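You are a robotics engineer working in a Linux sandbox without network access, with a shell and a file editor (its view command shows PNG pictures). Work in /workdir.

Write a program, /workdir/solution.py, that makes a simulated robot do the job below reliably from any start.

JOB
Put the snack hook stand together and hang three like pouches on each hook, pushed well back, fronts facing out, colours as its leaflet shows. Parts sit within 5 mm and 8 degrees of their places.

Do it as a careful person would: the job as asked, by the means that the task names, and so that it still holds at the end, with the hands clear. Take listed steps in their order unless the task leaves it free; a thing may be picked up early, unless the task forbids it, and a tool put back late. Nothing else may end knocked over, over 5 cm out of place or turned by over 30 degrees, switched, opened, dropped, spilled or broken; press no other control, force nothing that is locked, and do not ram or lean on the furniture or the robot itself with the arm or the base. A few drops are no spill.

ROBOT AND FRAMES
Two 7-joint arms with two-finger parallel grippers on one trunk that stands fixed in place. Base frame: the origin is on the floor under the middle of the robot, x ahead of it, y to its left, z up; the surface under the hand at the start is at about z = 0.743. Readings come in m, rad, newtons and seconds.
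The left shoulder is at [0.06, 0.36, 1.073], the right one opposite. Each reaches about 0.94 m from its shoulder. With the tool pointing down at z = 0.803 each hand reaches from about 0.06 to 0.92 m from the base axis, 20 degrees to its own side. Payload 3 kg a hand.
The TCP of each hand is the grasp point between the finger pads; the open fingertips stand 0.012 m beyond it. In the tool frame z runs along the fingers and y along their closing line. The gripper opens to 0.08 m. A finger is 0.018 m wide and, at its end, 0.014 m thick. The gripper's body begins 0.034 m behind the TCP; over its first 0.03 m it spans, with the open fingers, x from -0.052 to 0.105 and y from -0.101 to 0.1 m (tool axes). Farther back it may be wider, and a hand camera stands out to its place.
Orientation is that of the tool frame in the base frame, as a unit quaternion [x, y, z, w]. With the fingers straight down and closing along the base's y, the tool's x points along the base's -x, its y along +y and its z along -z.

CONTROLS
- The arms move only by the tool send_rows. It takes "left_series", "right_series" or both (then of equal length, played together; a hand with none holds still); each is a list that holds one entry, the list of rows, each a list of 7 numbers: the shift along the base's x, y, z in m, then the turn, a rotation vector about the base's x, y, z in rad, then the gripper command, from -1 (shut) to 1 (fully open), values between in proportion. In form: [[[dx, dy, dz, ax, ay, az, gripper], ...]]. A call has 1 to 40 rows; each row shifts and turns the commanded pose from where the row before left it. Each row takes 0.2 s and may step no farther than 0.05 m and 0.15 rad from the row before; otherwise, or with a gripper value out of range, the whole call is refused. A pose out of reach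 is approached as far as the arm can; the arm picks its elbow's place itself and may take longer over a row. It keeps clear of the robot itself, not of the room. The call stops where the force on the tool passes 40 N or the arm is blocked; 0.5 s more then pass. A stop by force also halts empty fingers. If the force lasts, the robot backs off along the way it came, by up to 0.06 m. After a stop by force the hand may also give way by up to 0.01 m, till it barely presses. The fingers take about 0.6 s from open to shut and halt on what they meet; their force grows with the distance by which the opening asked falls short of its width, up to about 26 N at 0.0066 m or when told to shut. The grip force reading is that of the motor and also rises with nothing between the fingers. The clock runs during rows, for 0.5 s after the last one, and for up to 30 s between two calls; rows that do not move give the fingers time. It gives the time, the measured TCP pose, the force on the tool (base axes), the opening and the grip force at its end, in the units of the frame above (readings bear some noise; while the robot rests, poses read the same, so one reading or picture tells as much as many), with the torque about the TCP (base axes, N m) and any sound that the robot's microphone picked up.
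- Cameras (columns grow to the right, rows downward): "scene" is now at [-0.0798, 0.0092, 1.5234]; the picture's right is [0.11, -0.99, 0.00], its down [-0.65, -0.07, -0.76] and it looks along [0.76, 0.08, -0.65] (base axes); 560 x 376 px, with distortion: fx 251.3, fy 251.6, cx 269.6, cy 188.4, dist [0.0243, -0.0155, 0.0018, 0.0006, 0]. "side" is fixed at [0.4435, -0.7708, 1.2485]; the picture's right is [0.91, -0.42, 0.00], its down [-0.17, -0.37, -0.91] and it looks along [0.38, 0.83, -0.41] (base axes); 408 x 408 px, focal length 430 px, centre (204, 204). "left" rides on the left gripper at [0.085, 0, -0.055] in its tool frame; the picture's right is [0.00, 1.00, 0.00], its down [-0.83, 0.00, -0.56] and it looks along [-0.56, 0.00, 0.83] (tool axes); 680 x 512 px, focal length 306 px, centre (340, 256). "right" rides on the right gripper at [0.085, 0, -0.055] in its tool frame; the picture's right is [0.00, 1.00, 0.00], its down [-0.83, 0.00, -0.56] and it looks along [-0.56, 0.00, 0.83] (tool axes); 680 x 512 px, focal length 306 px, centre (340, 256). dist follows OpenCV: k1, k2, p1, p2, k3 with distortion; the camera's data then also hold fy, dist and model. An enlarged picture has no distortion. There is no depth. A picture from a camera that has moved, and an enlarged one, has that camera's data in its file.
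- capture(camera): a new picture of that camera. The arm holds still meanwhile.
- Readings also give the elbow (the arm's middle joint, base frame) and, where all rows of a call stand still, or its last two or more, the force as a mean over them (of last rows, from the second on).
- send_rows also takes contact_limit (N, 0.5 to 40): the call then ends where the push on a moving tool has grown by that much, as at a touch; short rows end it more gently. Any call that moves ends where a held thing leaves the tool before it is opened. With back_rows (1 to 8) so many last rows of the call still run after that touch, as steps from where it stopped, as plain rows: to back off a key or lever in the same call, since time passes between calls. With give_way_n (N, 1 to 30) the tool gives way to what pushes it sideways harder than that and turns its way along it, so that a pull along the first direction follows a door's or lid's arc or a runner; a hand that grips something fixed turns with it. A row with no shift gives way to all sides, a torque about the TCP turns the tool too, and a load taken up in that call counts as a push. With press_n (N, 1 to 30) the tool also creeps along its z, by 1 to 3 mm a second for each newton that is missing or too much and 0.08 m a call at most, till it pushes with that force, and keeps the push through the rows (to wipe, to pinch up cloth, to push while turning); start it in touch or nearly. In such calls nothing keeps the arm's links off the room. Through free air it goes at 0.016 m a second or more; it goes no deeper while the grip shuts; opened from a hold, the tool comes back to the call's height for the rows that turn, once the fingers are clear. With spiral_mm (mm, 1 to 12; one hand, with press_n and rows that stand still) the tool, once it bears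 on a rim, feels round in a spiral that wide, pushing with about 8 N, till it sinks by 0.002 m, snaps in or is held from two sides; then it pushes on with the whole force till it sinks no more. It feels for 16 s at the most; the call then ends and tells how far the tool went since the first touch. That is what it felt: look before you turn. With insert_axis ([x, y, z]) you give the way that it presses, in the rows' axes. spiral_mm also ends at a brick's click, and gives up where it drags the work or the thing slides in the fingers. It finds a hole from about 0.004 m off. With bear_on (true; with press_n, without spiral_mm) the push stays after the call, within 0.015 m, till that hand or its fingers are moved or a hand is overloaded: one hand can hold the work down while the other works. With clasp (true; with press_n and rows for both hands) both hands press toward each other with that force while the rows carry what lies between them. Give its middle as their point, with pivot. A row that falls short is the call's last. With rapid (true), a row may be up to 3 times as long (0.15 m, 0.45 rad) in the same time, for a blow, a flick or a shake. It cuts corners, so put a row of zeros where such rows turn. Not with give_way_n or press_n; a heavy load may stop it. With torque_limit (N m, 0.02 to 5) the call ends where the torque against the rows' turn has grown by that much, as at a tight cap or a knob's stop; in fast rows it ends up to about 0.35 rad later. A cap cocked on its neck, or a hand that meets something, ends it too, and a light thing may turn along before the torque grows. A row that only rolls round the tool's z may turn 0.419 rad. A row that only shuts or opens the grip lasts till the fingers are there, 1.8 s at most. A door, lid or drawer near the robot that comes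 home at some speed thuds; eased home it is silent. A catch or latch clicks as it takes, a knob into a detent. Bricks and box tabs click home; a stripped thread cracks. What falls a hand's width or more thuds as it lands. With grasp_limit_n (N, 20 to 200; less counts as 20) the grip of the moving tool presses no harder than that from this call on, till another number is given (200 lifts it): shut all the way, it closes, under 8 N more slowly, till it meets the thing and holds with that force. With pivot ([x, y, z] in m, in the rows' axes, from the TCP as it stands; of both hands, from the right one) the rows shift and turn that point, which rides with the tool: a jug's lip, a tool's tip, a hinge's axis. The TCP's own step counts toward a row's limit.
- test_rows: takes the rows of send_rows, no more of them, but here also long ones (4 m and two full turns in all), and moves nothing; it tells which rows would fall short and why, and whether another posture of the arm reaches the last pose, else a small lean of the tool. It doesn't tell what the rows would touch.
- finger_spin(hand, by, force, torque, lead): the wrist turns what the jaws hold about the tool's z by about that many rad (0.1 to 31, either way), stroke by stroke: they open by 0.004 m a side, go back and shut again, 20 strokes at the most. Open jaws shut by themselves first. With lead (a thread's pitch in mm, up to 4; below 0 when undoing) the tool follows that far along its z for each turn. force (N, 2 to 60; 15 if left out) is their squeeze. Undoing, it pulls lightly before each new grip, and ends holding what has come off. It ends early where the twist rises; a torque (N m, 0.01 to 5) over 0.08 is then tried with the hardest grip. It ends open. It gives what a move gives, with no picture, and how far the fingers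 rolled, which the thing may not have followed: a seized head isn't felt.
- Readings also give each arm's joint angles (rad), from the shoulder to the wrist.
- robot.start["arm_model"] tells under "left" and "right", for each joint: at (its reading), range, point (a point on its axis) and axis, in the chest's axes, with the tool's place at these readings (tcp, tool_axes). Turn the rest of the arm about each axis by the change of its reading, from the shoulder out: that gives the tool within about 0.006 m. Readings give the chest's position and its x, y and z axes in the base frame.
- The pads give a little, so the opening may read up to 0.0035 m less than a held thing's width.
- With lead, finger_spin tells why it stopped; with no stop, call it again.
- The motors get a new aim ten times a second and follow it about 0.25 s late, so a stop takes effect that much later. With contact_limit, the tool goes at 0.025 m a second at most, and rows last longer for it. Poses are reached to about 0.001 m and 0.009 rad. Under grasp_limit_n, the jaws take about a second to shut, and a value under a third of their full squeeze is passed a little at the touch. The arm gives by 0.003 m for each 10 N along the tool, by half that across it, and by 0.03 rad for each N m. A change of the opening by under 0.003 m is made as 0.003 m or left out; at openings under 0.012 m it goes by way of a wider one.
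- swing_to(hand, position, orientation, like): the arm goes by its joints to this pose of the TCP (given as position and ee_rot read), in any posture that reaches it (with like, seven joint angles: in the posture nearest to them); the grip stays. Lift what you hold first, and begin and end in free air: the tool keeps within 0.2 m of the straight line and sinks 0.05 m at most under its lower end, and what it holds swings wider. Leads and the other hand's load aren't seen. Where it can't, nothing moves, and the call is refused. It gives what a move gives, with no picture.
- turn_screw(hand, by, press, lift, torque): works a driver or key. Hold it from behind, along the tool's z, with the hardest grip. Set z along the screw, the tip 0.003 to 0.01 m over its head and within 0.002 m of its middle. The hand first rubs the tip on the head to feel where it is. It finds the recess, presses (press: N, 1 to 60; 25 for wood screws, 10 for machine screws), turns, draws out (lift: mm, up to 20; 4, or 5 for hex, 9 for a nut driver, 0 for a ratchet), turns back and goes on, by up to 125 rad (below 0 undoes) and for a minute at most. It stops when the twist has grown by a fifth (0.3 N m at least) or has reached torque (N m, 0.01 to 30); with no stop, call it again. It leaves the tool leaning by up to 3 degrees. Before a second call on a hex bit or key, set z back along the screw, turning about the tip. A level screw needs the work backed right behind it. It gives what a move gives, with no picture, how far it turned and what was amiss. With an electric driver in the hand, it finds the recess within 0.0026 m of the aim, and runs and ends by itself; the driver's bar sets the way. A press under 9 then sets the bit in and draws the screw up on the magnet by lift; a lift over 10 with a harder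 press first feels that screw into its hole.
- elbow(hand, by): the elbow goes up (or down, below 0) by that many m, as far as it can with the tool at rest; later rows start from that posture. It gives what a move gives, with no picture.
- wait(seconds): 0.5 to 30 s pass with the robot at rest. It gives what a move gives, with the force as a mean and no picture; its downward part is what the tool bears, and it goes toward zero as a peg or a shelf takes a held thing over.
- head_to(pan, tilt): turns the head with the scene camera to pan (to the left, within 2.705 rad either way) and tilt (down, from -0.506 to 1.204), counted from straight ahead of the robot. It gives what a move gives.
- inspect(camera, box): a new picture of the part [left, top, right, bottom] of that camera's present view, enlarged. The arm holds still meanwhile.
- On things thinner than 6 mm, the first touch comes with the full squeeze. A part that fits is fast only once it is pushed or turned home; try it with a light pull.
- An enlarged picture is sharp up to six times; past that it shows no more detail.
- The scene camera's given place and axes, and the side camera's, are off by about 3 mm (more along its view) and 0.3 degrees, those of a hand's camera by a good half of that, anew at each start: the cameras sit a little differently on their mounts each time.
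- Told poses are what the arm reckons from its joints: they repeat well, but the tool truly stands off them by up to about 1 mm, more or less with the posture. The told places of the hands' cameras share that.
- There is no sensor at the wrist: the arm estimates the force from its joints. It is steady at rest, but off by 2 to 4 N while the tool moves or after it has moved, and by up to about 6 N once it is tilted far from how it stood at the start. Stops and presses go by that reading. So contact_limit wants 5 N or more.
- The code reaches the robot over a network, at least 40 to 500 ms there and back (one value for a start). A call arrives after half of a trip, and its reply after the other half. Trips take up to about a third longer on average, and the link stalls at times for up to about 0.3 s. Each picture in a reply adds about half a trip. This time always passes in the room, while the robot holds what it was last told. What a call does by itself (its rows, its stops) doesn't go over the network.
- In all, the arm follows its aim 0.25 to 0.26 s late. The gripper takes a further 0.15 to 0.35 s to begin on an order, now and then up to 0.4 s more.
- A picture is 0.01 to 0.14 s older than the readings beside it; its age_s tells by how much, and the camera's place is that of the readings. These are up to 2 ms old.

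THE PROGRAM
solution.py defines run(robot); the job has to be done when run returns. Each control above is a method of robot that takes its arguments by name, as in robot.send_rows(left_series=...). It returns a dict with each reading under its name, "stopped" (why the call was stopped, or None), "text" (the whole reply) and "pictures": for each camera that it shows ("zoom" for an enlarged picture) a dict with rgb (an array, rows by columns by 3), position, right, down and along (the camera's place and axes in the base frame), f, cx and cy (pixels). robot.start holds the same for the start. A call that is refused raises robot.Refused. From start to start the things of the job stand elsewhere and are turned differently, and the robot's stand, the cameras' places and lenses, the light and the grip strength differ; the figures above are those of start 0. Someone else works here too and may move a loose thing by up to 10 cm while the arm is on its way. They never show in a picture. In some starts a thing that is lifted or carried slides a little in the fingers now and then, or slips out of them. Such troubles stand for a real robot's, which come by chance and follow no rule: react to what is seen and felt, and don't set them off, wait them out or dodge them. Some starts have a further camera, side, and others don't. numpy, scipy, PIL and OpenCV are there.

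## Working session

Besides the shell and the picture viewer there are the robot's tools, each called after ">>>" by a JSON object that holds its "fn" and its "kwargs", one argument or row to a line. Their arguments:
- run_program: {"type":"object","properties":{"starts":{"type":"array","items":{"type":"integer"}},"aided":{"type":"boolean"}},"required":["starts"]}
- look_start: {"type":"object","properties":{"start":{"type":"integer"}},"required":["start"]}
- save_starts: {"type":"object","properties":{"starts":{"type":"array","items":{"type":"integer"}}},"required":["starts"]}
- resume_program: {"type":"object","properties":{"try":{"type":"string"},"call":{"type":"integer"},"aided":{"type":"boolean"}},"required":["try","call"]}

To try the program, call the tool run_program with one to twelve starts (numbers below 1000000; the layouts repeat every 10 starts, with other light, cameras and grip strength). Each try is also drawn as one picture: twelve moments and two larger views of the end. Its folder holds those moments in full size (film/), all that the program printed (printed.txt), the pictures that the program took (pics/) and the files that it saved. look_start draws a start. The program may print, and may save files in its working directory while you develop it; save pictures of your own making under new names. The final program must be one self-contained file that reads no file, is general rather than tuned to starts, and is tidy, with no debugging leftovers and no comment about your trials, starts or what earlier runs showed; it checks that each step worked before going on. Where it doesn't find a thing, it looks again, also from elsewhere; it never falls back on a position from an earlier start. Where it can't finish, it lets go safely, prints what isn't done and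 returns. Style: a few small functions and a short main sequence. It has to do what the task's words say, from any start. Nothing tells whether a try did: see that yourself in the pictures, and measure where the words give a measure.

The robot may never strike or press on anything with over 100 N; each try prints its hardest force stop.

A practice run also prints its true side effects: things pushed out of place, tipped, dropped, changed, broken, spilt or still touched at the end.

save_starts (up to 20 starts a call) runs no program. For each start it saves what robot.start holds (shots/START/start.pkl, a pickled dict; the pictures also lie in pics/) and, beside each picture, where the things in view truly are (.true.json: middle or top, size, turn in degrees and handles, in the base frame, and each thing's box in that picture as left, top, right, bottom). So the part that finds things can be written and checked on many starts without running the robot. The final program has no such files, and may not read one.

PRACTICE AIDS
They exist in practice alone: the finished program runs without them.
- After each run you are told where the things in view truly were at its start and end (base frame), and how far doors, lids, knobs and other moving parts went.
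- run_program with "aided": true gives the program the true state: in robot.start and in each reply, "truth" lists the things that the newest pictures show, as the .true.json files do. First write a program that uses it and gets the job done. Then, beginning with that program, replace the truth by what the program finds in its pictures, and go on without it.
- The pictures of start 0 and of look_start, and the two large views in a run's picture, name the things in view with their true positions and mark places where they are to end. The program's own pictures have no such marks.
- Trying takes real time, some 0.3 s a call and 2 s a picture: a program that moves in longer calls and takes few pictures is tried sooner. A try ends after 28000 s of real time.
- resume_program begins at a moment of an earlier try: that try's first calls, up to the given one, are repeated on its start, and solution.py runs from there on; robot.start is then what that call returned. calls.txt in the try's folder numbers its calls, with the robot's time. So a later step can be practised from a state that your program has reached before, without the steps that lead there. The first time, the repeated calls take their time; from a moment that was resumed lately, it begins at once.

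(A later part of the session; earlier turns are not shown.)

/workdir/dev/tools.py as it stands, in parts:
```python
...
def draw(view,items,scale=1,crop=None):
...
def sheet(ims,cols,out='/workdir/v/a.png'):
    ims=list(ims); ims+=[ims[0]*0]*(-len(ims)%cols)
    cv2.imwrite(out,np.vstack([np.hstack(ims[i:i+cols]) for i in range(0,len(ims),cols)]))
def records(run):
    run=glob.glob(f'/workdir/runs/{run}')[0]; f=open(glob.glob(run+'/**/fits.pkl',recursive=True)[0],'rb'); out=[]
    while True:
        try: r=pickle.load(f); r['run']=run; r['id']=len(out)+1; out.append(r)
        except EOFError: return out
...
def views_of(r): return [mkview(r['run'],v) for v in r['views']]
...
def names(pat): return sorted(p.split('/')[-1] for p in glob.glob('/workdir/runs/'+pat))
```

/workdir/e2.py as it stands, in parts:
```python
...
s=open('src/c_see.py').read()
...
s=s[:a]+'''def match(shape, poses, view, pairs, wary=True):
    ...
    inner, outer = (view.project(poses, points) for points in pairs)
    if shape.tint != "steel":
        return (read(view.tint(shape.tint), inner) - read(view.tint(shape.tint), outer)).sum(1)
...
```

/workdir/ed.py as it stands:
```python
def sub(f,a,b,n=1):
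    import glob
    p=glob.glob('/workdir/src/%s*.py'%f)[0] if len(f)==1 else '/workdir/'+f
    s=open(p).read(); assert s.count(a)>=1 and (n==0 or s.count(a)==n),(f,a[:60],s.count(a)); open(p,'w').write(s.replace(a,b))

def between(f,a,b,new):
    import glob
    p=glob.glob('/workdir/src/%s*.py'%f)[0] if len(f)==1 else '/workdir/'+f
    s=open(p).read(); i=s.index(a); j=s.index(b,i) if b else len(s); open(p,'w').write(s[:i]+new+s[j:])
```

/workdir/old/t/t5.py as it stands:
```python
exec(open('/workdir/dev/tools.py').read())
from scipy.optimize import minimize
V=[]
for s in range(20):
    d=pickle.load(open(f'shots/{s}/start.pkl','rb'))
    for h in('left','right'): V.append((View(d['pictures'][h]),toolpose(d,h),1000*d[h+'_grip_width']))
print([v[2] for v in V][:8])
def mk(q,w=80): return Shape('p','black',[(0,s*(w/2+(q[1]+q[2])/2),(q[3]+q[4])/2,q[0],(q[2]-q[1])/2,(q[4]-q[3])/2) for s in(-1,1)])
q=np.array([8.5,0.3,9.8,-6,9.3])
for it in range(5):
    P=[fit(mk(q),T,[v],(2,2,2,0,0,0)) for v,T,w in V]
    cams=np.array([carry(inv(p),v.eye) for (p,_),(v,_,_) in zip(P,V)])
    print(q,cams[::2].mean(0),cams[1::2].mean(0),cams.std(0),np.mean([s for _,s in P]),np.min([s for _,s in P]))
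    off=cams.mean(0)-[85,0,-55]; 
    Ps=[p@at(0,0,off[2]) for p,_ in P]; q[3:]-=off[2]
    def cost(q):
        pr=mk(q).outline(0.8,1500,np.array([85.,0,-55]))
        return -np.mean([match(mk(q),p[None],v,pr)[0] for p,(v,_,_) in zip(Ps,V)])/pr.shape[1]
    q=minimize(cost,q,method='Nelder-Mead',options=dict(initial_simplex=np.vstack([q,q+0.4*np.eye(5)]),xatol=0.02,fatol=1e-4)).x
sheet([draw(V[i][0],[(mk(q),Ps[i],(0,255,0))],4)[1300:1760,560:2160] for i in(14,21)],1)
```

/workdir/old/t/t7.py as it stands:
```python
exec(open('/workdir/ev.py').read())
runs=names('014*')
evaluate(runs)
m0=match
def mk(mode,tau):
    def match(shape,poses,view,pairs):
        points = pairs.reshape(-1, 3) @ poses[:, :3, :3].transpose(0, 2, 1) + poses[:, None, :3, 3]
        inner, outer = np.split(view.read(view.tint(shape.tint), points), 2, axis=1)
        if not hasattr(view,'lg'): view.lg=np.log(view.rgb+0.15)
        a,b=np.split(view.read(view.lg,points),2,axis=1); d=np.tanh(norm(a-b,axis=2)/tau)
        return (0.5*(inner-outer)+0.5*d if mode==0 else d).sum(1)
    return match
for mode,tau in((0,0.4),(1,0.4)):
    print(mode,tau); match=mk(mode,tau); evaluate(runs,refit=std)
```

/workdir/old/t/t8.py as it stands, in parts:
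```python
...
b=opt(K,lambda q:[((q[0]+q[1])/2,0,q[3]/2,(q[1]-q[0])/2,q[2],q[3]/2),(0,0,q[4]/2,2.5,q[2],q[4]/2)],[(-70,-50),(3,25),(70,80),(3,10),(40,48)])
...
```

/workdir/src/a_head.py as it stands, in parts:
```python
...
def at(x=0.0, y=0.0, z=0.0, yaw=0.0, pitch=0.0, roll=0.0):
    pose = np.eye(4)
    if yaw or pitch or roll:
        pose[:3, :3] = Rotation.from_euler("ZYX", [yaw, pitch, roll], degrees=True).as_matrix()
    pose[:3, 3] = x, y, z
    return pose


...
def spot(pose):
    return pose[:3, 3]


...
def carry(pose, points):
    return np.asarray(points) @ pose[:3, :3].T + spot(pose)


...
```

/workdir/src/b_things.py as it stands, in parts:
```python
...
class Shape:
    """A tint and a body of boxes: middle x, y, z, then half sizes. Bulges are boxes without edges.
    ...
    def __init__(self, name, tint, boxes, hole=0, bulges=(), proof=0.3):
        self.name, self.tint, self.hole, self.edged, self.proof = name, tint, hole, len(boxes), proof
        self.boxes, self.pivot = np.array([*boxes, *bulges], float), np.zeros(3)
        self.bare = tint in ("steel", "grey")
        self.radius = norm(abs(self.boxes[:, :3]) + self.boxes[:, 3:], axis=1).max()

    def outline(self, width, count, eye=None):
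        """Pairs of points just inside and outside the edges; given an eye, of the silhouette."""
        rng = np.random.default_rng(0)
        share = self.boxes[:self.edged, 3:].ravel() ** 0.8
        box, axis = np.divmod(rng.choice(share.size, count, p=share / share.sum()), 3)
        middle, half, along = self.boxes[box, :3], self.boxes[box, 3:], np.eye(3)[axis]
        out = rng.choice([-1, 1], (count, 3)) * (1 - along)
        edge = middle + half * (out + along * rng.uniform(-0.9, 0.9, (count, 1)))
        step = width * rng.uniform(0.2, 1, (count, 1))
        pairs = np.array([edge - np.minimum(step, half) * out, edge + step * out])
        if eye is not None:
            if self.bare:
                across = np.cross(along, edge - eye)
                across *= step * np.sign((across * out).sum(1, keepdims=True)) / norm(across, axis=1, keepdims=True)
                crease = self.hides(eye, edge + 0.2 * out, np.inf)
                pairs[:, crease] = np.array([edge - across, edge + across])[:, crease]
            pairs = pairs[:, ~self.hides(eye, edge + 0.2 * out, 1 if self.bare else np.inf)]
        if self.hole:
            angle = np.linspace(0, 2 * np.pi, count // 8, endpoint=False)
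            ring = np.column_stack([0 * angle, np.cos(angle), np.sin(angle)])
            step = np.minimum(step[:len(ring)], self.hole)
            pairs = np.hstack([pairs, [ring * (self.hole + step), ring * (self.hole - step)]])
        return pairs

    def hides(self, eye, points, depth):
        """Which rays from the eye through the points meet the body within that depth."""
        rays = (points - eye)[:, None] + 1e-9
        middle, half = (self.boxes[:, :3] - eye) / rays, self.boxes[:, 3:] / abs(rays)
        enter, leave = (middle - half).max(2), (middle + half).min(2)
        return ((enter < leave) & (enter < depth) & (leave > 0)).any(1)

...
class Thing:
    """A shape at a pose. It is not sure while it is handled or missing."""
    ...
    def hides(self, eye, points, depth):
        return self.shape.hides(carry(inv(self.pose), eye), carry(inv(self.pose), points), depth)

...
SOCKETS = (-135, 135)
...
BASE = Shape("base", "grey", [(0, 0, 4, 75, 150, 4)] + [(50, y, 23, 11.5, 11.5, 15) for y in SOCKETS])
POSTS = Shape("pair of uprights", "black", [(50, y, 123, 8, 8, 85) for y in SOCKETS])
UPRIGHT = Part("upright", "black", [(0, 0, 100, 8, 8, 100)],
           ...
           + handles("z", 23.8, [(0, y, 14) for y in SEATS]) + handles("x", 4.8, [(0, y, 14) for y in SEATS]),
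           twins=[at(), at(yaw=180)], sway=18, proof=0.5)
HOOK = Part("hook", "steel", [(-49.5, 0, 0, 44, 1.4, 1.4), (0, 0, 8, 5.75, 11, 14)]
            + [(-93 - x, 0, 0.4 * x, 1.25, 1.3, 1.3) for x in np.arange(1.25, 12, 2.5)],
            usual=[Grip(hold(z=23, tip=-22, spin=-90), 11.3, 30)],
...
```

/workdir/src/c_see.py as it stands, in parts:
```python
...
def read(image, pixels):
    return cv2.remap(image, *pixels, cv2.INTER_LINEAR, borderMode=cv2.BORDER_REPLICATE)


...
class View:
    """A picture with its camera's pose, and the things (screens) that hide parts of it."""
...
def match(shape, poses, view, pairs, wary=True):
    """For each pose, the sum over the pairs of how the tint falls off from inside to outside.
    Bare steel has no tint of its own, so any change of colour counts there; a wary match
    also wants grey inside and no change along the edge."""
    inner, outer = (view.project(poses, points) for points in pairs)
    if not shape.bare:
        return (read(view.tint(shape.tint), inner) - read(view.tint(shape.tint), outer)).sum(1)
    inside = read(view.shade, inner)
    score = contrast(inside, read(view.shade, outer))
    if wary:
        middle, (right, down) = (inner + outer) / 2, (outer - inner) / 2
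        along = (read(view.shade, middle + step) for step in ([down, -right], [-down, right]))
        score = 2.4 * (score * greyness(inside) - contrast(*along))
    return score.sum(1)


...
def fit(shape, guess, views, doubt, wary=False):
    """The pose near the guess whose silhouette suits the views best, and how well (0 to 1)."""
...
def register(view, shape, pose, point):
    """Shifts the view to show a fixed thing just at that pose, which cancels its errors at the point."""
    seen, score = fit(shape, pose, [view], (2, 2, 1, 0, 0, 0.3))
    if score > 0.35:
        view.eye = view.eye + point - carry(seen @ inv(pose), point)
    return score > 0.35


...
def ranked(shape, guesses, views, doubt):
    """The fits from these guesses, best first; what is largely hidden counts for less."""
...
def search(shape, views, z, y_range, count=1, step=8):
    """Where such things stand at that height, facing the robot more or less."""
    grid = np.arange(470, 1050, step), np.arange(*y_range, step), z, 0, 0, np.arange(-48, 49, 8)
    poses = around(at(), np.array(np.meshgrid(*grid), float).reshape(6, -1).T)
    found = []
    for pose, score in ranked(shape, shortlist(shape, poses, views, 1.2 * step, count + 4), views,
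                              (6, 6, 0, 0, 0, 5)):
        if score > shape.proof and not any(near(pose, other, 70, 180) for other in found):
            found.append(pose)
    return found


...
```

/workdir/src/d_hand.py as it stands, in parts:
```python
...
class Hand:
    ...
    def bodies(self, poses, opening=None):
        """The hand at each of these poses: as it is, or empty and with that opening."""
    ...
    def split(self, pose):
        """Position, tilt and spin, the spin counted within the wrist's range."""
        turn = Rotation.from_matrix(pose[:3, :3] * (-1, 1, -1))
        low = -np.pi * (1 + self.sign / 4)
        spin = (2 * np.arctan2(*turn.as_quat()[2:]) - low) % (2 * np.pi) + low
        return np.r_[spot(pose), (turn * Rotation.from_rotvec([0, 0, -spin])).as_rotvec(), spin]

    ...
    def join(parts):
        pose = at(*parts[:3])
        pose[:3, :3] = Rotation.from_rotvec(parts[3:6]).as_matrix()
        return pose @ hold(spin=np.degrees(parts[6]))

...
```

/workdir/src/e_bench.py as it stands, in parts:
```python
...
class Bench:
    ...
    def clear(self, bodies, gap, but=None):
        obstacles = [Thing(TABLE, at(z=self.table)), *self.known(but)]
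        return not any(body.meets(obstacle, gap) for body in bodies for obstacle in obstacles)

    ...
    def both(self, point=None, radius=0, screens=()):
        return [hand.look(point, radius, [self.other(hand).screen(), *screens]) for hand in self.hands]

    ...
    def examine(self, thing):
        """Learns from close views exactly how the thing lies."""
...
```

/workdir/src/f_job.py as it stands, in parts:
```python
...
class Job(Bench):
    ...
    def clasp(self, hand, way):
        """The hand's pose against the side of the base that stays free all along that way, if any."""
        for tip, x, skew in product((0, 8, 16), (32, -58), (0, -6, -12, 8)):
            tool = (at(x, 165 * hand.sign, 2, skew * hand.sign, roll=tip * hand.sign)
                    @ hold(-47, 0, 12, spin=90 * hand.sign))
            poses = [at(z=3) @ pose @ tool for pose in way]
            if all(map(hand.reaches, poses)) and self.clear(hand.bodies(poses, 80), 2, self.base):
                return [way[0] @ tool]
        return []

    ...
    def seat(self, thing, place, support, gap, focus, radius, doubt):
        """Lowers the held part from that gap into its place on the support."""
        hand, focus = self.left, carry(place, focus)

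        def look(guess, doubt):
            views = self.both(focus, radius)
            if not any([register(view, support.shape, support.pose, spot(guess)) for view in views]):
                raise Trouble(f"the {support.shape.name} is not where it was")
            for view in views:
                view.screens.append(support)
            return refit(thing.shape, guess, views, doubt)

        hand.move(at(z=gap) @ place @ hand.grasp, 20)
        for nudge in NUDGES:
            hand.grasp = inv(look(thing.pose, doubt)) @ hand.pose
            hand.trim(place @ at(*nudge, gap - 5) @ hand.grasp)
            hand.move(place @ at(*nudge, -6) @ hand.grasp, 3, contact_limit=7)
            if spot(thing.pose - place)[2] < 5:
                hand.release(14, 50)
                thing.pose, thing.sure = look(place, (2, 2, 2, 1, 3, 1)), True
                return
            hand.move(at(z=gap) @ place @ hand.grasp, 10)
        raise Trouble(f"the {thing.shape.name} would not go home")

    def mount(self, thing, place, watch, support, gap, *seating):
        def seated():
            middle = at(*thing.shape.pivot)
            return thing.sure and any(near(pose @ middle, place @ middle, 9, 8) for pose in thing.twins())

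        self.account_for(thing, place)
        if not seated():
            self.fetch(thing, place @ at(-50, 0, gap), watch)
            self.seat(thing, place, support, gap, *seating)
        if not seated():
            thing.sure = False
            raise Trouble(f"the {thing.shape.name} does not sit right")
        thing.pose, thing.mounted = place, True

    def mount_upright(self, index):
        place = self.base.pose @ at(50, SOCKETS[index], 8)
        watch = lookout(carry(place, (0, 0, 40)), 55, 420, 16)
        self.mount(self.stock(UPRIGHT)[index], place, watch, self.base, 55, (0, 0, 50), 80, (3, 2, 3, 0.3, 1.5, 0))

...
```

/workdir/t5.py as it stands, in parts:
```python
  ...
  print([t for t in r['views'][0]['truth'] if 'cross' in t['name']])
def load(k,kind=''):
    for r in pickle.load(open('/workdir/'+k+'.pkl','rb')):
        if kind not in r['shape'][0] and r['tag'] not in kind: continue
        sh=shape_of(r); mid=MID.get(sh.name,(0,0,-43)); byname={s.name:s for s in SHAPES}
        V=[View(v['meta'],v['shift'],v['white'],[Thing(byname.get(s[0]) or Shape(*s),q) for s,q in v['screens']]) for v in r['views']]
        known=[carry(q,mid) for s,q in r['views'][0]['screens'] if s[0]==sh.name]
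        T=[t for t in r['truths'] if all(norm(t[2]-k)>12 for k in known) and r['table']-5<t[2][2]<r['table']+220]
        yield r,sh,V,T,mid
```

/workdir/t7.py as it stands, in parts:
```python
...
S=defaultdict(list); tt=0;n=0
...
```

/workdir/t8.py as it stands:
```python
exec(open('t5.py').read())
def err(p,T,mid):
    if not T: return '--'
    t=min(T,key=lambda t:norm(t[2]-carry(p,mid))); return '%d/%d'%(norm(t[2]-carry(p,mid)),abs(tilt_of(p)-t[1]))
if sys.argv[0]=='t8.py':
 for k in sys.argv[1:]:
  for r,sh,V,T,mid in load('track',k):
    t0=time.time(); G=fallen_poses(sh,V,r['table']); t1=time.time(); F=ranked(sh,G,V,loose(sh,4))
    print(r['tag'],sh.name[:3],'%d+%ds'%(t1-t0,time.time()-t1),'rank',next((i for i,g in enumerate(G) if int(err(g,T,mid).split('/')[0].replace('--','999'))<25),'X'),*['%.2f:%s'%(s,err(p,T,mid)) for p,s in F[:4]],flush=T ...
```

```bash
cd /workdir && cat > e1.py <<'EOF'
from ed import *
sub('f','''            views = self.both(focus, radius)
''','''            views = self.both(focus, radius, [Thing(thing.shape, guess)])
''')
sub('f','view.screens.append(support)','view.screens[-1] = support')
sub('f','spot(thing.pose - place)[2] < 5','spot(thing.pose - place)[2] < 7')
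sub('f','''            if all(map(hand.reaches, poses)) and self.clear(hand.bodies(poses, 80), 2, self.base):''','''            if (all(map(hand.reaches, poses)) and self.clear(hand.bodies(poses, 80), 2, self.base)
                    and self.clear(hand.bodies(poses[:1], 80), 2)):''')
EOF
python e1.py; cat > t21.py <<'EOF'
exec(open('/workdir/dev/tools.py').read())
rng=np.random.default_rng(0); D={}
if sys.argv[1]=='false':
  for r in pickle.load(open('basefits.pkl','rb')):
    V=[View(v['meta'],v['shift'],v['white'],[Thing(Shape(*s),q) for s,q in v['screens']]) for v in r['views']]
    a=rng.uniform(0,6.3); d=rng.uniform(30,100)
    D.setdefault(r['who'][-1],[]).append(fit(BASE,at(d*np.cos(a),d*np.sin(a))@r['guess'],V,r['doubt'])[1])
  for k,v in D.items(): print(k,np.percentile(v,[50,80,90,100]))
else:
  for run in names('0[23]*'):
    if run<'029': continue
    R=[r for r in records(run) if r['kind']=='ranked' and r['shape'][0]=='base']
    for r in R[:1]+R[-1:]:
        F=ranked(BASE,r['guesses'],views_of(r),r['doubt']); print(run[-2:],*['%.2f:%d'%(s,norm(spot(p-r['truths'][0][0]))) for p,s in F[:3]],end=' | ')
    print()
EOF
python t21.py false & python t21.py s > /tmp/o.txt; wait; cat /tmp/o.txt
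```

```text
survey [0.49 0.61 0.88 0.92]
draw_base_near [0.69 0.85 0.9  1.  ]
register [0.14 0.27 0.31 0.62]
slide_base [0.18 0.22 0.23 0.23]
rake_base [0.66 0.74 0.85 0.9 ]
34 1.11:6 1.11:6 1.10:6 | 34 0.93:2 0.92:2 0.92:1 | 
41 1.17:3 1.17:3 0.48:55 | 41 0.59:1 0.59:1 0.58:1 | 
43 1.07:3 1.07:3 1.06:3 | 43 0.99:4 0.99:4 0.94:4 | 
48 1.04:5 1.03:5 0.51:33 | 48 1.15:1 1.15:2 1.14:4 | 
50 1.08:10 0.53:48 0.50:301 | 50 0.37:2 0.15:44 0.08:121 | 
51 1.05:11 1.05:11 1.05:11 | 51 0.94:5 0.93:5 0.41:49 | 
52 0.85:11 0.82:11 0.32:81 | 52 0.88:3 0.88:4 0.87:4 | 
53 1.10:5 1.10:5 1.09:5 | 53 0.66:12 0.66:12 0.51:48 | 
54 1.24:4 1.24:4 1.23:4 | 54 0.87:1 0.86:1 0.85:2 | 
55 1.10:9 0.68:305 0.56:53 | 55 1.01:2 0.49:43 0.41:56 | 
56 0.94:12 0.94:13 0.46:51 | 56 1.05:14 1.04:14 1.01:14 | 
57 0.86:12 0.86:12 0.55:357 | 57 0.97:4 0.97:4 0.96:3 | 
58 1.00:6 0.99:6 0.46:39 | 58 0.78:0 0.77:0 0.32:34 | 
59 1.25:5 1.25:5 0.65:58 | 59 1.07:1 1.05:1 0.56:51 | 
51 1.03:11 1.03:11 1.02:11 | 51 1.01:1 0.98:2 0.97:2 | 
56 0.93:13 0.93:13 0.93:13 | 56 1.13:1 1.13:1 0.47:39 | 
58 1.08:6 1.08:6 0.45:43 | 58 1.08:1 1.07:1 0.37:78 | 
60 1.06:6 1.06:6 0.47:50 | 60 0.93:5 0.40:47 0.40:44 | 
62 0.93:6 0.93:6 0.88:6 | 62 0.99:2 0.99:1 0.42:50 | 
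65 0.80:16 0.77:16 0.74:19 | 65 0.99:4 0.99:4 0.99:4 | 
67 1.16:3 1.16:3 1.16:2 | 67 1.02:1 1.02:1 1.02:1 | 
70 1.05:8 1.04:8 0.44:55 | 70 0.50:1 0.48:3 0.48:3 | 
71 1.13:8 1.12:8 1.10:8 | 71 0.46:4 0.46:4 0.14:41 | 
73 1.20:4 1.19:4 1.19:3 | 73 0.86:3 0.78:2 0.22:472 | 
76 0.99:6 0.98:6 0.54:48 | 76 0.41:7 0.41:7 0.23:50 | 
```

```bash
cd /workdir && cat > e1.py <<'EOF'
from ed import *
sub('b','''        self.bare = tint in ("steel", "grey")
''','')
between('b','''        if eye is not None:
            if self.bare:''','''        if self.hole:
            angle''','''        if eye is not None:
            crease = self.hides(eye, edge + 0.2 * out, np.inf)
            across = np.cross(along, edge - eye)
            across *= step * np.sign((across * out).sum(1, keepdims=True)) / norm(across, axis=1, keepdims=True)
            pairs = np.where(crease[:, None], [edge - across, edge + across], pairs)
            pairs = pairs[:, ~(self.hides(eye, edge + 0.2 * out, 1) if self.tint == "steel" else crease)]
''')
sub('b','''"""Pairs of points just inside and outside the edges; given an eye, of the silhouette."""''','''"""Pairs of points just inside and outside the edges. Given an eye, only those of the
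        silhouette; for steel, all that are in sight."""''')
sub('c','''if not shape.bare:''','''if shape.tint != "steel":''')
sub('b','''POSTS = Shape("pair of uprights", "black", [(50, y, 123, 8, 8, 85) for y in SOCKETS])''','''BASE_EDGES = Shape("base", "steel", BASE.boxes, proof=0.55)
POSTS = Shape("pair of uprights", "black", [(50, y, 123, 8, 8, 85) for y in SOCKETS], proof=0.35)''')
sub('b','sway=18, proof=0.5)\nHOOK','sway=18, proof=0.45)\nHOOK')
sub('c','score > 0.35','score > shape.proof',2)
sub('f','''place, watch, self.base, 55, (0, 0, 50), 80, (3, 2, 3, 0.3, 1.5, 0))''','''place, watch,
                   Thing(BASE_EDGES, self.base.pose), 55, (0, 0, 50), 80, (3, 2, 3, 0.3, 1.5, 0))''')
EOF
python e1.py; cat > t22.py <<'EOF'
# examine replay
exec(open('t8.py').read())
class B(Bench):
    def __init__(s,r,V): s.table=r['table']; s.V=V; s.things=[t for t in V[0].screens[1:]]
    def look_round(s,*a): return s.V
def go(kind):
  for r,sh,V,T,mid in load('exam',kind):
    t=Thing(sh,r['guesses'][0]); b=B(r,V); S=[]; o=b.sightings
    def sg(*a): x=o(*a); S.append(x); return x
    b.sightings=sg; t0=time.time(); ok=b.examine(t); p=t.pose
    tt=min(T,key=lambda q:norm(q[2]-carry(p,mid))) if T else None
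    yield r,sh,V,p,'%s %s %s %s true tilt %s'%(r['tag'],sh.name[:3],ok,' '.join('%.2f:%s'%(s,err(q,T,mid)) for q,s in (S[-1] or [])[:4]),tt and tt[1])
if sys.argv[0]=='t22.py':
    for k in sys.argv[1:]:
        for *_,s in go(k): print(s,flush=True)
EOF
python t22.py hook > /tmp/o.txt & python t7.py steel '029*' '033*'; wait; cat /tmp/o.txt
```

```text
time per fit 0.1606501228788979
('hook', 'find_parts', (1.5, 2, 0, 0, 0, 1)) 24 old [0.69 0.72 0.75 0.83] new [0.74 0.75 0.76 0.81] 73:20
    med [-1.7   0.1   0.35  0.03  0.   -0.01] p90 [1.92 2.74 1.24 0.52 0.   0.03]
    med [-1.79  0.11  0.35  0.06  0.   -0.01] p90 [1.6  2.73 1.24 0.56 0.   0.03]
('hook', 'pick', (2.5, 2.5, 0.5, 0, 0, 2)) 19 old [0.79 0.8  0.81 0.88] new [0.8  0.82 0.83 0.84] 34:66
    med [ 0.01  0.71 -0.71  0.13  0.    0.  ] p90 [1.55 2.35 1.95 0.67 0.04 0.11]
    med [-0.15  1.29 -0.46  0.24  0.    0.  ] p90 [1.38 2.47 1.93 0.61 0.04 0.11]
('hook', 'seat', (1.5, 3, 3, 2, 1, 0)) 19 old [0.8  0.8  0.81 0.85] new [0.72 0.73 0.73 0.76] 71:61
    med [-0.83  0.13  0.32 -0.05  0.28 -0.27] p90 [1.98 3.29 1.9  0.73 0.62 0.93]
    med [-0.77 -0.03  0.24 -0.05  0.28 -0.68] p90 [1.79 3.26 1.95 0.72 0.91 0.67]
('hook', 'seat', (2, 2, 2, 1, 3, 1)) 19 old [0.75 0.76 0.76 0.81] new [0.7  0.7  0.71 0.73] 76:69
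    med [-0.45  0.7   0.54  0.12 -0.06  0.15] p90 [2.   2.25 2.03 0.42 0.39 0.39]
    med [-0.45  0.6   0.47  0.11 -0.12  0.1 ] p90 [1.95 2.22 1.87 0.43 0.31 0.21]
("hook's tip", 'thread', (3, 0, 0, 0, 2, 1.5)) 18 old [0.6  0.68 0.77 0.88] new [0.43 0.61 0.66 0.7 ] 34:86
    med [-2.62  1.44  0.75 -0.46  0.97  0.01] p90 [3.24 2.06 1.65 1.41 1.27 0.06]
    med [-0.93  1.35  0.75 -0.59  0.92  0.01] p90 [5.7  3.   3.06 1.7  1.73 0.07]
("hook's tip", 'thread', (2, 0, 0, 0, 1, 1)) 18 old [0.69 0.72 0.79 0.83] new [0.58 0.59 0.61 0.66] 41:87
    med [-1.97  1.99  1.16 -0.99  1.25  0.02] p90 [4.73 3.42 1.99 1.35 1.46 0.06]
    med [-1.53  2.05  1.45 -1.14  1.29  0.02] p90 [5.01 3.94 1.36 2.28 1.13 0.07]
43:65 hoo False  true tilt 3
50:74 hoo True 0.77:1/0 0.46:16/169 0.45:12/84 0.45:17/166 true tilt 2
50:79 hoo True 0.75:1/0 0.54:17/170 0.45:12/87 0.39:18/167 true tilt 5
50:80 hoo True 0.64:1/0 0.47:22/166 0.43:14/2 0.36:15/91 true tilt 3
55:51 hoo True 0.86:1/0 0.48:12/83 0.42:17/83 0.37:12/85 true tilt 90
55:52 hoo True 1.01:1/0 0.68:1/2 0.64:13/84 0.48:26/82 true tilt 90
57:59 hoo True 0.68:1/0 0.44:18/82 0.42:10/83 0.37:18/9 true tilt 90
57:68 hoo False 0.26:106/40 0.21:107/39 0.21:112/2 0.19:108/42 true tilt 90
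59:61 hoo True 0.75:0/3 0.54:14/74 0.53:15/75 0.53:9/63 true tilt 90
60:110 hoo True 0.62:358/0 0.53:362/84 0.47:360/167 0.46:355/75 true tilt 3
60:113 hoo False 0.48:417/8 0.44:419/69 0.42:414/99 0.41:419/160 true tilt 3
62:84 hoo True 0.65:1/0 0.58:16/173 0.45:12/90 0.41:14/90 true tilt 2
62:87 hoo True 0.74:2/1 0.64:18/1 0.57:13/85 0.52:13/86 true tilt 90
62:90 hoo True 0.76:2/0 0.71:17/171 0.54:8/70 0.54:18/164 true tilt 3
62:93 hoo True 0.75:2/0 0.63:18/171 0.59:14/86 0.39:18/169 true tilt 3
62:96 hoo True 0.75:1/0 0.60:12/83 0.59:6/60 0.59:15/84 true tilt 90
62:101 hoo True 0.76:17/173 0.73:1/0 0.61:12/92 0.50:16/73 true tilt 3
62:115 hoo True 0.72:2/0 0.39:11/76 0.38:19/150 0.37:17/146 true tilt 14
62:118 hoo True 0.83:1/0 0.63:11/89 0.57:15/173 0.55:11/90 true tilt 3
62:134 hoo True 0.58:2/0 0.52:12/83 0.50:11/82 0.47:14/86 true tilt 90
62:137 hoo True 0.71:1/2 0.58:9/83 0.57:17/16 0.56:10/77 true tilt 90
62:143 hoo True 0.62:14/26 0.61:5/25 0.60:9/68 0.59:13/64 true tilt 90
62:149 hoo True 0.75:1/1 0.62:10/84 0.62:12/81 0.60:17/15 true tilt 90
67:74 hoo True 0.70:4/1 0.50:12/81 0.38:7/79 0.36:16/81 true tilt 90
67:77 hoo True 0.82:1/0 0.55:10/77 0.55:14/81 0.55:19/0 true tilt 90
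67:80 hoo True 0.81:1/0 0.61:12/92 0.60:7/46 0.57:18/160 true tilt 9
67:86 hoo True 0.81:1/0 0.59:8/47 0.59:12/87 0.56:19/162 true tilt 9
67:89 hoo True 0.70:1/0 0.60:10/83 0.57:16/76 0.53:10/18 true tilt 90
67:96 hoo True 0.75:1/5 0.53:10/85 0.52:19/84 0.47:14/87 true tilt 90
```

```bash
cd /workdir && cat > e1.py <<'EOF'
from ed import *
sub('b','''            pairs = pairs[:, ~(self.hides(eye, edge + 0.2 * out, 1) if self.tint == "steel" else crease)]
''','''            glinting = (self.tint == "steel") & (half.min(1) > 2) & ~self.hides(eye, edge + 0.2 * out, 1)
            pairs = pairs[:, glinting | ~crease]
''')
sub('b','silhouette; for steel, all that are in sight.','silhouette, and the edges of steel blocks that are in sight.')
EOF
python e1.py; python t22.py hook > /tmp/o.txt & python t7.py steel '029*' '033*' | grep -v "    med"; wait; cat /tmp/o.txt; cat > t23.py <<'EOF'
exec(open('t22.py').read())
ims=[]
for r,sh,V,p,s in go(sys.argv[1]):
    print(s)
    for v in V: v.screens=[]; ims.append(draw(v,[(sh,p,(0,255,0))],1,(470,300)) if len(sys.argv)<3 else cv2.resize(draw(v,[(sh,p,(0,255,0))]),(470,354),interpolation=cv2.INTER_AREA))
sheet(ims,3)
EOF
python t23.py '62:101 62:143 62:90 62:134'
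```

```text
time per fit 0.10124497943454319
('hook', 'find_parts', (1.5, 2, 0, 0, 0, 1)) 24 old [0.69 0.72 0.75 0.83] new [0.76 0.78 0.79 0.85] 73:20
('hook', 'pick', (2.5, 2.5, 0.5, 0, 0, 2)) 19 old [0.79 0.8  0.81 0.88] new [0.81 0.82 0.83 0.87] 70:106
('hook', 'seat', (1.5, 3, 3, 2, 1, 0)) 19 old [0.8  0.8  0.81 0.85] new [0.79 0.8  0.8  0.85] 48:72
('hook', 'seat', (2, 2, 2, 1, 3, 1)) 19 old [0.75 0.76 0.76 0.81] new [0.77 0.77 0.77 0.82] 76:69
("hook's tip", 'thread', (3, 0, 0, 0, 2, 1.5)) 18 old [0.6  0.68 0.77 0.88] new [0.6  0.67 0.77 0.88] 76:83
("hook's tip", 'thread', (2, 0, 0, 0, 1, 1)) 18 old [0.69 0.72 0.79 0.83] new [0.69 0.75 0.79 0.83] 41:72
43:65 hoo False  true tilt 3
50:74 hoo True 0.89:1/0 0.65:13/161 0.63:12/106 0.55:13/92 true tilt 2
50:79 hoo True 0.86:1/1 0.58:17/170 0.49:12/90 0.43:12/88 true tilt 5
50:80 hoo True 0.69:0/1 0.42:32/164 0.41:19/2 0.33:15/89 true tilt 3
55:51 hoo True 0.91:1/0 0.42:11/81 0.42:2/0 0.37:17/86 true tilt 90
55:52 hoo True 0.98:1/1 0.56:12/79 0.47:25/0 0.41:18/5 true tilt 90
57:59 hoo True 0.69:1/0 0.46:19/72 0.45:8/65 0.38:11/28 true tilt 90
57:68 hoo False 0.34:94/1 0.20:97/0 0.20:96/3 0.19:99/1 true tilt 90
59:61 hoo True 0.78:0/2 0.60:9/59 0.58:15/73 0.55:12/81 true tilt 90
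60:110 hoo True 0.61:351/72 0.59:356/6 0.53:358/97 0.50:354/167 true tilt 3
60:113 hoo False 0.43:409/86 0.42:421/42 0.42:428/76 0.37:427/71 true tilt 3
62:84 hoo True 0.76:14/173 0.76:0/1 0.56:12/90 0.56:11/88 true tilt 2
62:87 hoo True 0.81:2/0 0.49:9/83 0.46:22/8 0.46:12/85 true tilt 90
62:90 hoo True 0.79:2/0 0.61:10/99 0.52:7/63 0.48:18/161 true tilt 3
62:93 hoo True 0.84:1/0 0.63:13/95 0.48:11/65 0.36:16/168 true tilt 3
62:96 hoo True 0.75:1/0 0.72:9/81 0.45:7/57 0.45:15/71 true tilt 90
62:101 hoo True 0.79:1/0 0.59:14/91 0.56:12/162 0.43:18/104 true tilt 3
62:115 hoo True 0.88:2/0 0.47:11/77 0.42:12/144 0.41:17/147 true tilt 14
62:118 hoo True 0.86:1/0 0.69:15/173 0.57:8/90 0.44:16/164 true tilt 3
62:134 hoo True 0.63:2/0 0.53:14/79 0.50:12/77 0.46:14/78 true tilt 90
62:137 hoo True 0.66:1/0 0.55:17/24 0.55:11/21 0.51:18/19 true tilt 90
62:143 hoo True 0.59:16/27 0.56:5/70 0.55:17/23 0.55:5/25 true tilt 90
62:149 hoo True 0.72:0/0 0.58:16/19 0.57:13/79 0.56:10/18 true tilt 90
67:74 hoo True 0.76:3/0 0.50:11/78 0.31:5/77 0.30:17/77 true tilt 90
67:77 hoo True 0.87:1/0 0.57:9/78 0.46:12/76 0.44:18/11 true tilt 90
67:80 hoo True 0.75:1/0 0.62:7/47 0.54:19/154 0.52:9/89 true tilt 9
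67:86 hoo True 0.75:1/0 0.62:8/48 0.51:19/148 0.49:11/91 true tilt 9
67:89 hoo True 0.77:23/60 0.75:24/28 0.74:10/45 0.71:6/53 true tilt 90
67:96 hoo True 0.77:14/65 0.72:2/3 0.58:15/76 0.56:13/25 true tilt 90
62:90 hoo True 0.79:2/0 0.61:10/99 0.52:7/63 0.48:18/161 true tilt 3
62:101 hoo True 0.79:1/0 0.59:14/91 0.56:12/162 0.43:18/104 true tilt 3
62:134 hoo True 0.63:2/0 0.53:14/79 0.50:12/77 0.46:14/78 true tilt 90
62:143 hoo True 0.59:16/27 0.56:5/70 0.55:17/23 0.55:5/25 true tilt 90
```

View /workdir/v/a.png

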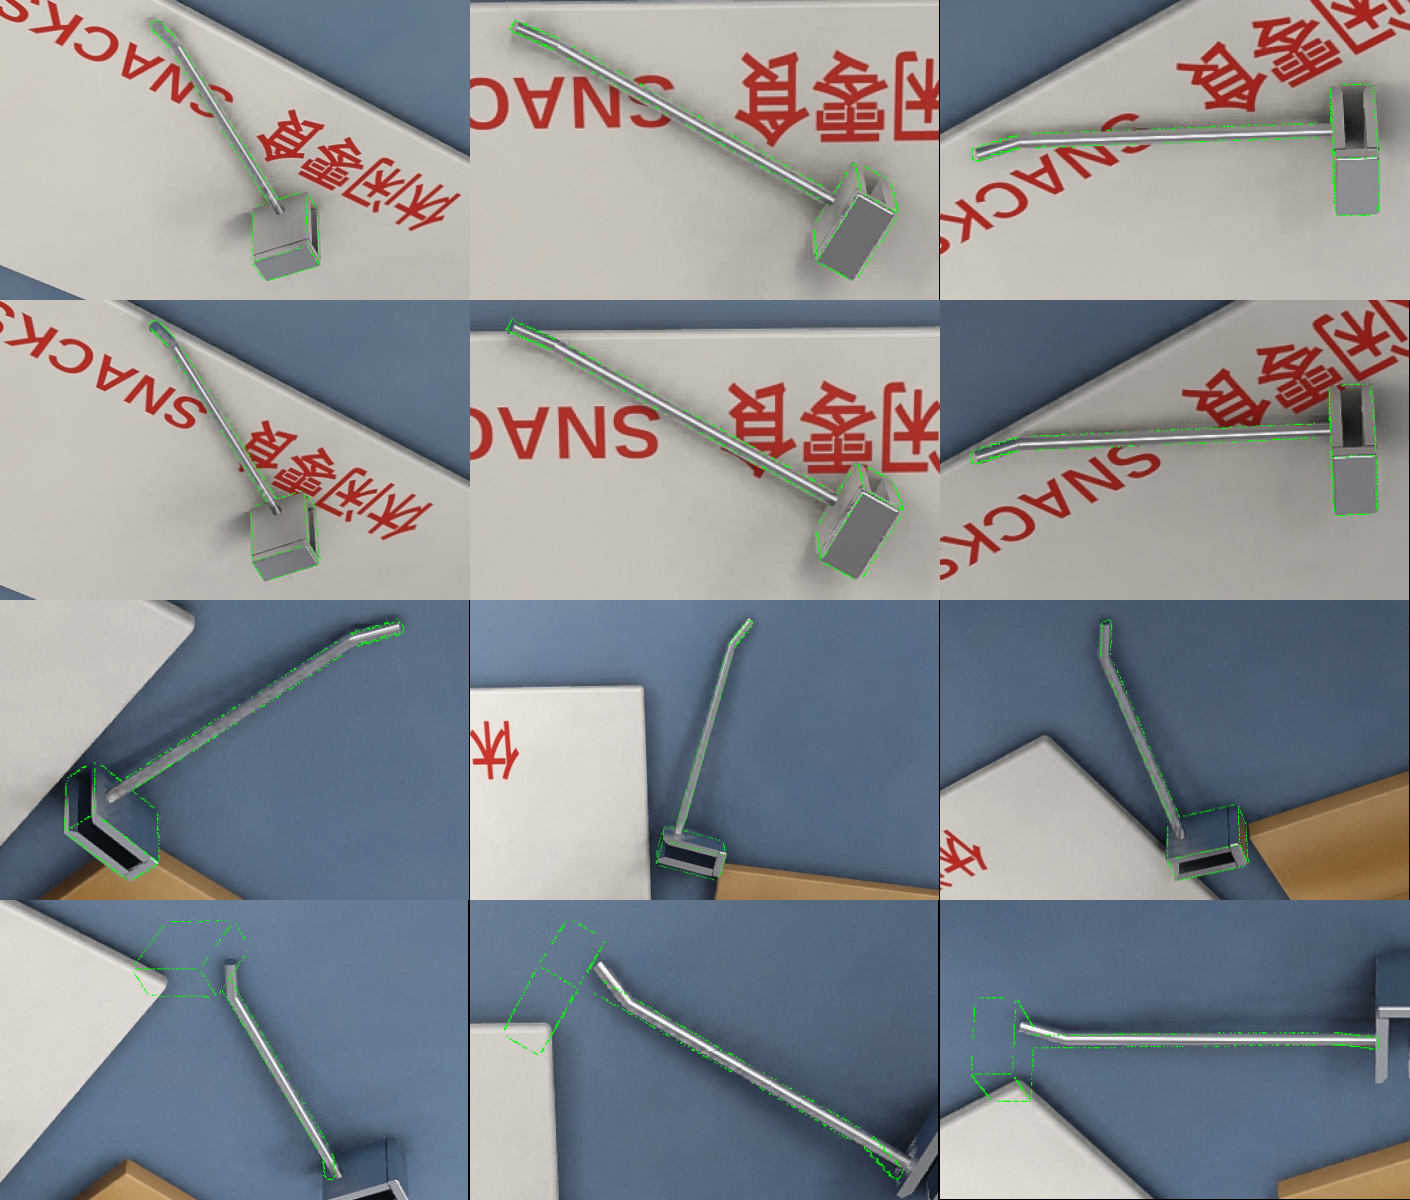

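```bash
cd /workdir && cat > e1.py <<'EOF'
from ed import *
sub('b','(half.min(1) > 2)','(np.median(half, axis=1) > 2)')
sub('b','''[(-49.5, 0, 0, 44, 1.4, 1.4), (0, 0, 8, 5.75, 11, 14)]
''','''[(-49.5, 0, 0, 44, 1.4, 1.4), (0, 0, 20.3, 5.75, 11, 1.7)]
            + [(x, 0, 6.5, 1.4, 11, 12.5) for x in (-4.35, 4.35)]
''')
EOF
python e1.py; cat > t24.py <<'EOF'
exec(open('t22.py').read())
g0=greyness
k=float(sys.argv[1])
greyness=lambda s:1-k+k*g0(s)
for *_,s in go('hook'): print(' '.join(s.split()[:1]+s.split()[3:5]),end=' | ')
print()
EOF
(python t24.py 1; python t24.py 0) > /tmp/o.txt & python t24.py .5; python t7.py steel '029*' '033*'|head -12; wait; cat /tmp/o.txt
```

```text
43:65 true tilt | 50:74 0.87:1/0 0.54:17/169 | 50:79 0.95:1/0 0.49:16/164 | 50:80 0.55:18/10 0.46:10/165 | 55:51 1.03:1/0 0.53:2/1 | 55:52 0.97:1/1 0.48:10/78 | 57:59 0.27:92/78 0.13:95/1 | 57:68 0.65:3/0 0.54:10/78 | 59:61 0.87:0/1 0.53:7/75 | 60:110 0.58:353/103 0.58:351/74 | 60:113 0.43:342/53 0.39:337/90 | 62:84 0.76:1/1 0.64:17/169 | 62:87 0.83:1/0 0.43:10/80 | 62:90 0.73:2/0 0.52:5/89 | 62:93 0.71:1/0 0.48:9/87 | 62:96 0.72:2/0 0.51:8/81 | 62:101 0.76:1/0 0.49:7/87 | 62:115 0.87:2/0 0.39:9/141 | 62:118 0.93:1/0 0.53:6/79 | 62:134 0.66:2/0 0.44:10/84 | 62:137 0.77:1/1 0.54:11/70 | 62:143 0.71:1/0 0.57:6/76 | 62:149 0.76:1/1 0.57:10/72 | 67:74 0.77:4/0 0.60:8/80 | 67:77 0.92:1/1 0.66:7/82 | 67:80 0.81:1/0 0.52:7/49 | 67:86 0.78:0/0 0.52:8/50 | 67:89 0.89:20/22 0.82:1/0 | 67:96 0.81:0/0 0.66:6/82 | 
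time per fit 0.10172799713591225
('hook', 'find_parts', (1.5, 2, 0, 0, 0, 1)) 24 old [0.69 0.72 0.75 0.83] new [0.74 0.75 0.77 0.82] 73:20
    med [-1.7   0.1   0.35  0.03  0.   -0.01] p90 [1.92 2.74 1.24 0.52 0.   0.03]
    med [-1.63  0.06  0.35  0.05  0.   -0.01] p90 [2.62 2.65 1.24 0.51 0.   0.03]
('hook', 'pick', (2.5, 2.5, 0.5, 0, 0, 2)) 19 old [0.79 0.8  0.81 0.88] new [0.82 0.82 0.82 0.86] 34:66
    med [ 0.01  0.71 -0.71  0.13  0.    0.  ] p90 [1.55 2.35 1.95 0.67 0.04 0.11]
    med [ 0.18  0.86 -0.56  0.18 -0.    0.  ] p90 [1.64 1.94 1.63 0.76 0.04 0.11]
('hook', 'seat', (1.5, 3, 3, 2, 1, 0)) 19 old [0.8  0.8  0.81 0.85] new [0.79 0.82 0.82 0.86] 71:61
    med [-0.83  0.13  0.32 -0.05  0.28 -0.27] p90 [1.98 3.29 1.9  0.73 0.62 0.93]
    med [-0.82  0.25  0.32 -0.05  0.16 -0.23] p90 [1.81 2.75 1.94 0.73 0.85 0.64]
('hook', 'seat', (2, 2, 2, 1, 3, 1)) 19 old [0.75 0.76 0.76 0.81] new [0.75 0.75 0.77 0.8 ] 41:61
    med [-0.45  0.7   0.54  0.12 -0.06  0.15] p90 [2.   2.25 2.03 0.42 0.39 0.39]
Still running in the background as job /tmp/bash_jobs.1000/b8fff4c3cd35 (pid 10364).
```

```bash
cd /workdir && cat /tmp/o.txt; ps aux | grep "t24" | head
```

```text
43:65 true tilt | 50:74 0.84:1/0 0.50:13/166 | 50:79 0.95:1/0 0.49:16/163 | 50:80 0.31:22/10 0.19:27/86 | 55:51 0.93:1/1 0.48:2/1 | 55:52 0.98:1/1 0.58:9/78 | 57:59 0.22:93/78 0.15:95/2 | 57:68 0.30:94/2 0.24:94/0 | 59:61 0.83:0/1 0.55:6/77 | 60:110 0.49:356/8 0.45:349/72 | 60:113 0.43:411/53 0.36:395/122 | 62:84 0.62:1/0 0.61:16/169 | 62:87 0.80:1/1 0.39:10/79 | 62:90 0.74:2/0 0.48:6/86 | 62:93 0.71:2/0 0.46:8/87 | 62:96 0.71:1/0 0.60:8/82 | 62:101 0.75:1/0 0.55:16/168 | 62:115 0.78:2/0 0.28:12/144 | 62:118 0.90:1/0 0.45:6/79 | 62:134 0.53:1/2 0.37:15/82 | 62:137 0.61:1/2 0.43:12/69 | 62:143 0.54:7/45 0.45:14/41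 | 62:149 0.64:1/2 0.48:11/71 | 67:74 0.76:4/0 0.58:8/79 | 67:77 0.92:1/1 0.53:9/80 | 67:80 0.51:37/133 0.41:29/118 | 67:86 0.69:0/0 0.43:8/50 | 67:89 0.88:20/23 0.73:2/1 | 67:96 0.68:28/23 0.47:12/40 | 
agent    10494  0.0  0.0   4320  2648 ?        S    10:24   0:00 grep t24
```

```bash
cd /workdir && tail -1 /tmp/o.txt; sed -i 's/^def load/def load/' t5.py; cat > e1.py <<'EOF'
from ed import *
sub('c','score * greyness(inside)','score * (0.5 + 0.5 * greyness(inside))')
EOF
python e1.py; python - <<'EOF'
import sys; sys.argv=['x']
exec(open('t22.py').read())
import cProfile,pstats
cProfile.run("L=list(go('62:84'))",'/tmp/prof'); pstats.Stats('/tmp/prof').sort_stats('cumtime').print_stats(14)
EOF
python t23.py '43:65 50:80 57:59 67:89' f
```

```text
43:65 true tilt | 50:74 0.90:1/0 0.70:16/159 | 50:79 0.95:1/0 0.54:13/161 | 50:80 0.81:1/1 0.60:9/165 | 55:51 1.10:1/0 0.56:2/1 | 55:52 0.96:1/1 0.76:6/83 | 57:59 0.86:1/2 0.59:5/83 | 57:68 0.63:3/0 0.55:3/1 | 59:61 0.87:0/1 0.59:10/74 | 60:110 0.81:351/163 0.79:346/10 | 60:113 0.47:341/84 0.41:355/90 | 62:84 0.88:1/0 0.68:16/168 | 62:87 0.84:1/0 0.49:8/71 | 62:90 0.74:2/0 0.54:5/88 | 62:93 0.70:1/0 0.49:8/90 | 62:96 0.72:2/0 0.61:14/68 | 62:101 0.76:0/0 0.50:6/89 | 62:115 1.00:2/0 0.56:9/143 | 62:118 0.96:1/0 0.53:7/88 | 62:134 0.86:2/1 0.54:10/70 | 62:137 0.94:1/1 0.59:10/76 | 62:143 0.84:1/0 0.67:7/78 | 62:149 0.96:1/1 0.67:10/72 | 67:74 0.78:4/0 0.62:8/79 | 67:77 0.92:1/1 0.73:5/85 | 67:80 0.89:1/0 0.56:7/50 | 67:86 0.86:1/0 0.56:7/50 | 67:89 0.58:3/1 0.53:8/46 | 67:96 0.87:0/0 0.73:15/67 | 
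Mon Jan  4 10:29:05 2027    /tmp/prof

         1009782 function calls (1009777 primitive calls) in 13.278 seconds

   Ordered by: cumulative time
   List reduced from 256 to 14 due to restriction <14>

   ncalls  tottime  percall  cumtime  percall filename:lineno(function)
        1    0.000    0.000   13.278   13.278 {built-in method builtins.exec}
        1    0.000    0.000   13.278   13.278 <string>:1(<module>)
        2    0.000    0.000   13.278    6.639 <string>:6(go)
        1    0.000    0.000   13.197   13.197 <string>:764(examine)
        3    0.000    0.000    8.907    2.969 <string>:9(sg)
        3    0.000    0.000    8.907    2.969 <string>:754(sightings)
        3    0.001    0.000    8.901    2.967 <string>:403(ranked)
       23    0.076    0.003    8.762    0.381 <string>:347(fit)
      487    0.010    0.000    5.955    0.012 {built-in method builtins.sum}
     1608    0.007    0.000    5.937    0.004 <string>:365(<genexpr>)
     1194    0.301    0.000    5.930    0.005 <string>:323(match)
     7779    0.023    0.000    5.314    0.001 <string>:247(read)
     7779    5.291    0.001    5.291    0.001 {remap}
        1    0.470    0.470    4.290    4.290 <string>:429(fallen_poses)


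43:65 hoo False  true tilt 3
50:80 hoo True 0.55:18/10 0.46:10/165 0.31:17/13 0.28:13/159 true tilt 3
57:59 hoo False 0.27:92/78 0.13:95/1 0.13:93/75 0.07:97/61 true tilt 90
67:89 hoo True 0.89:20/22 0.82:1/0 0.57:24/70 0.57:3/89 true tilt 90
```

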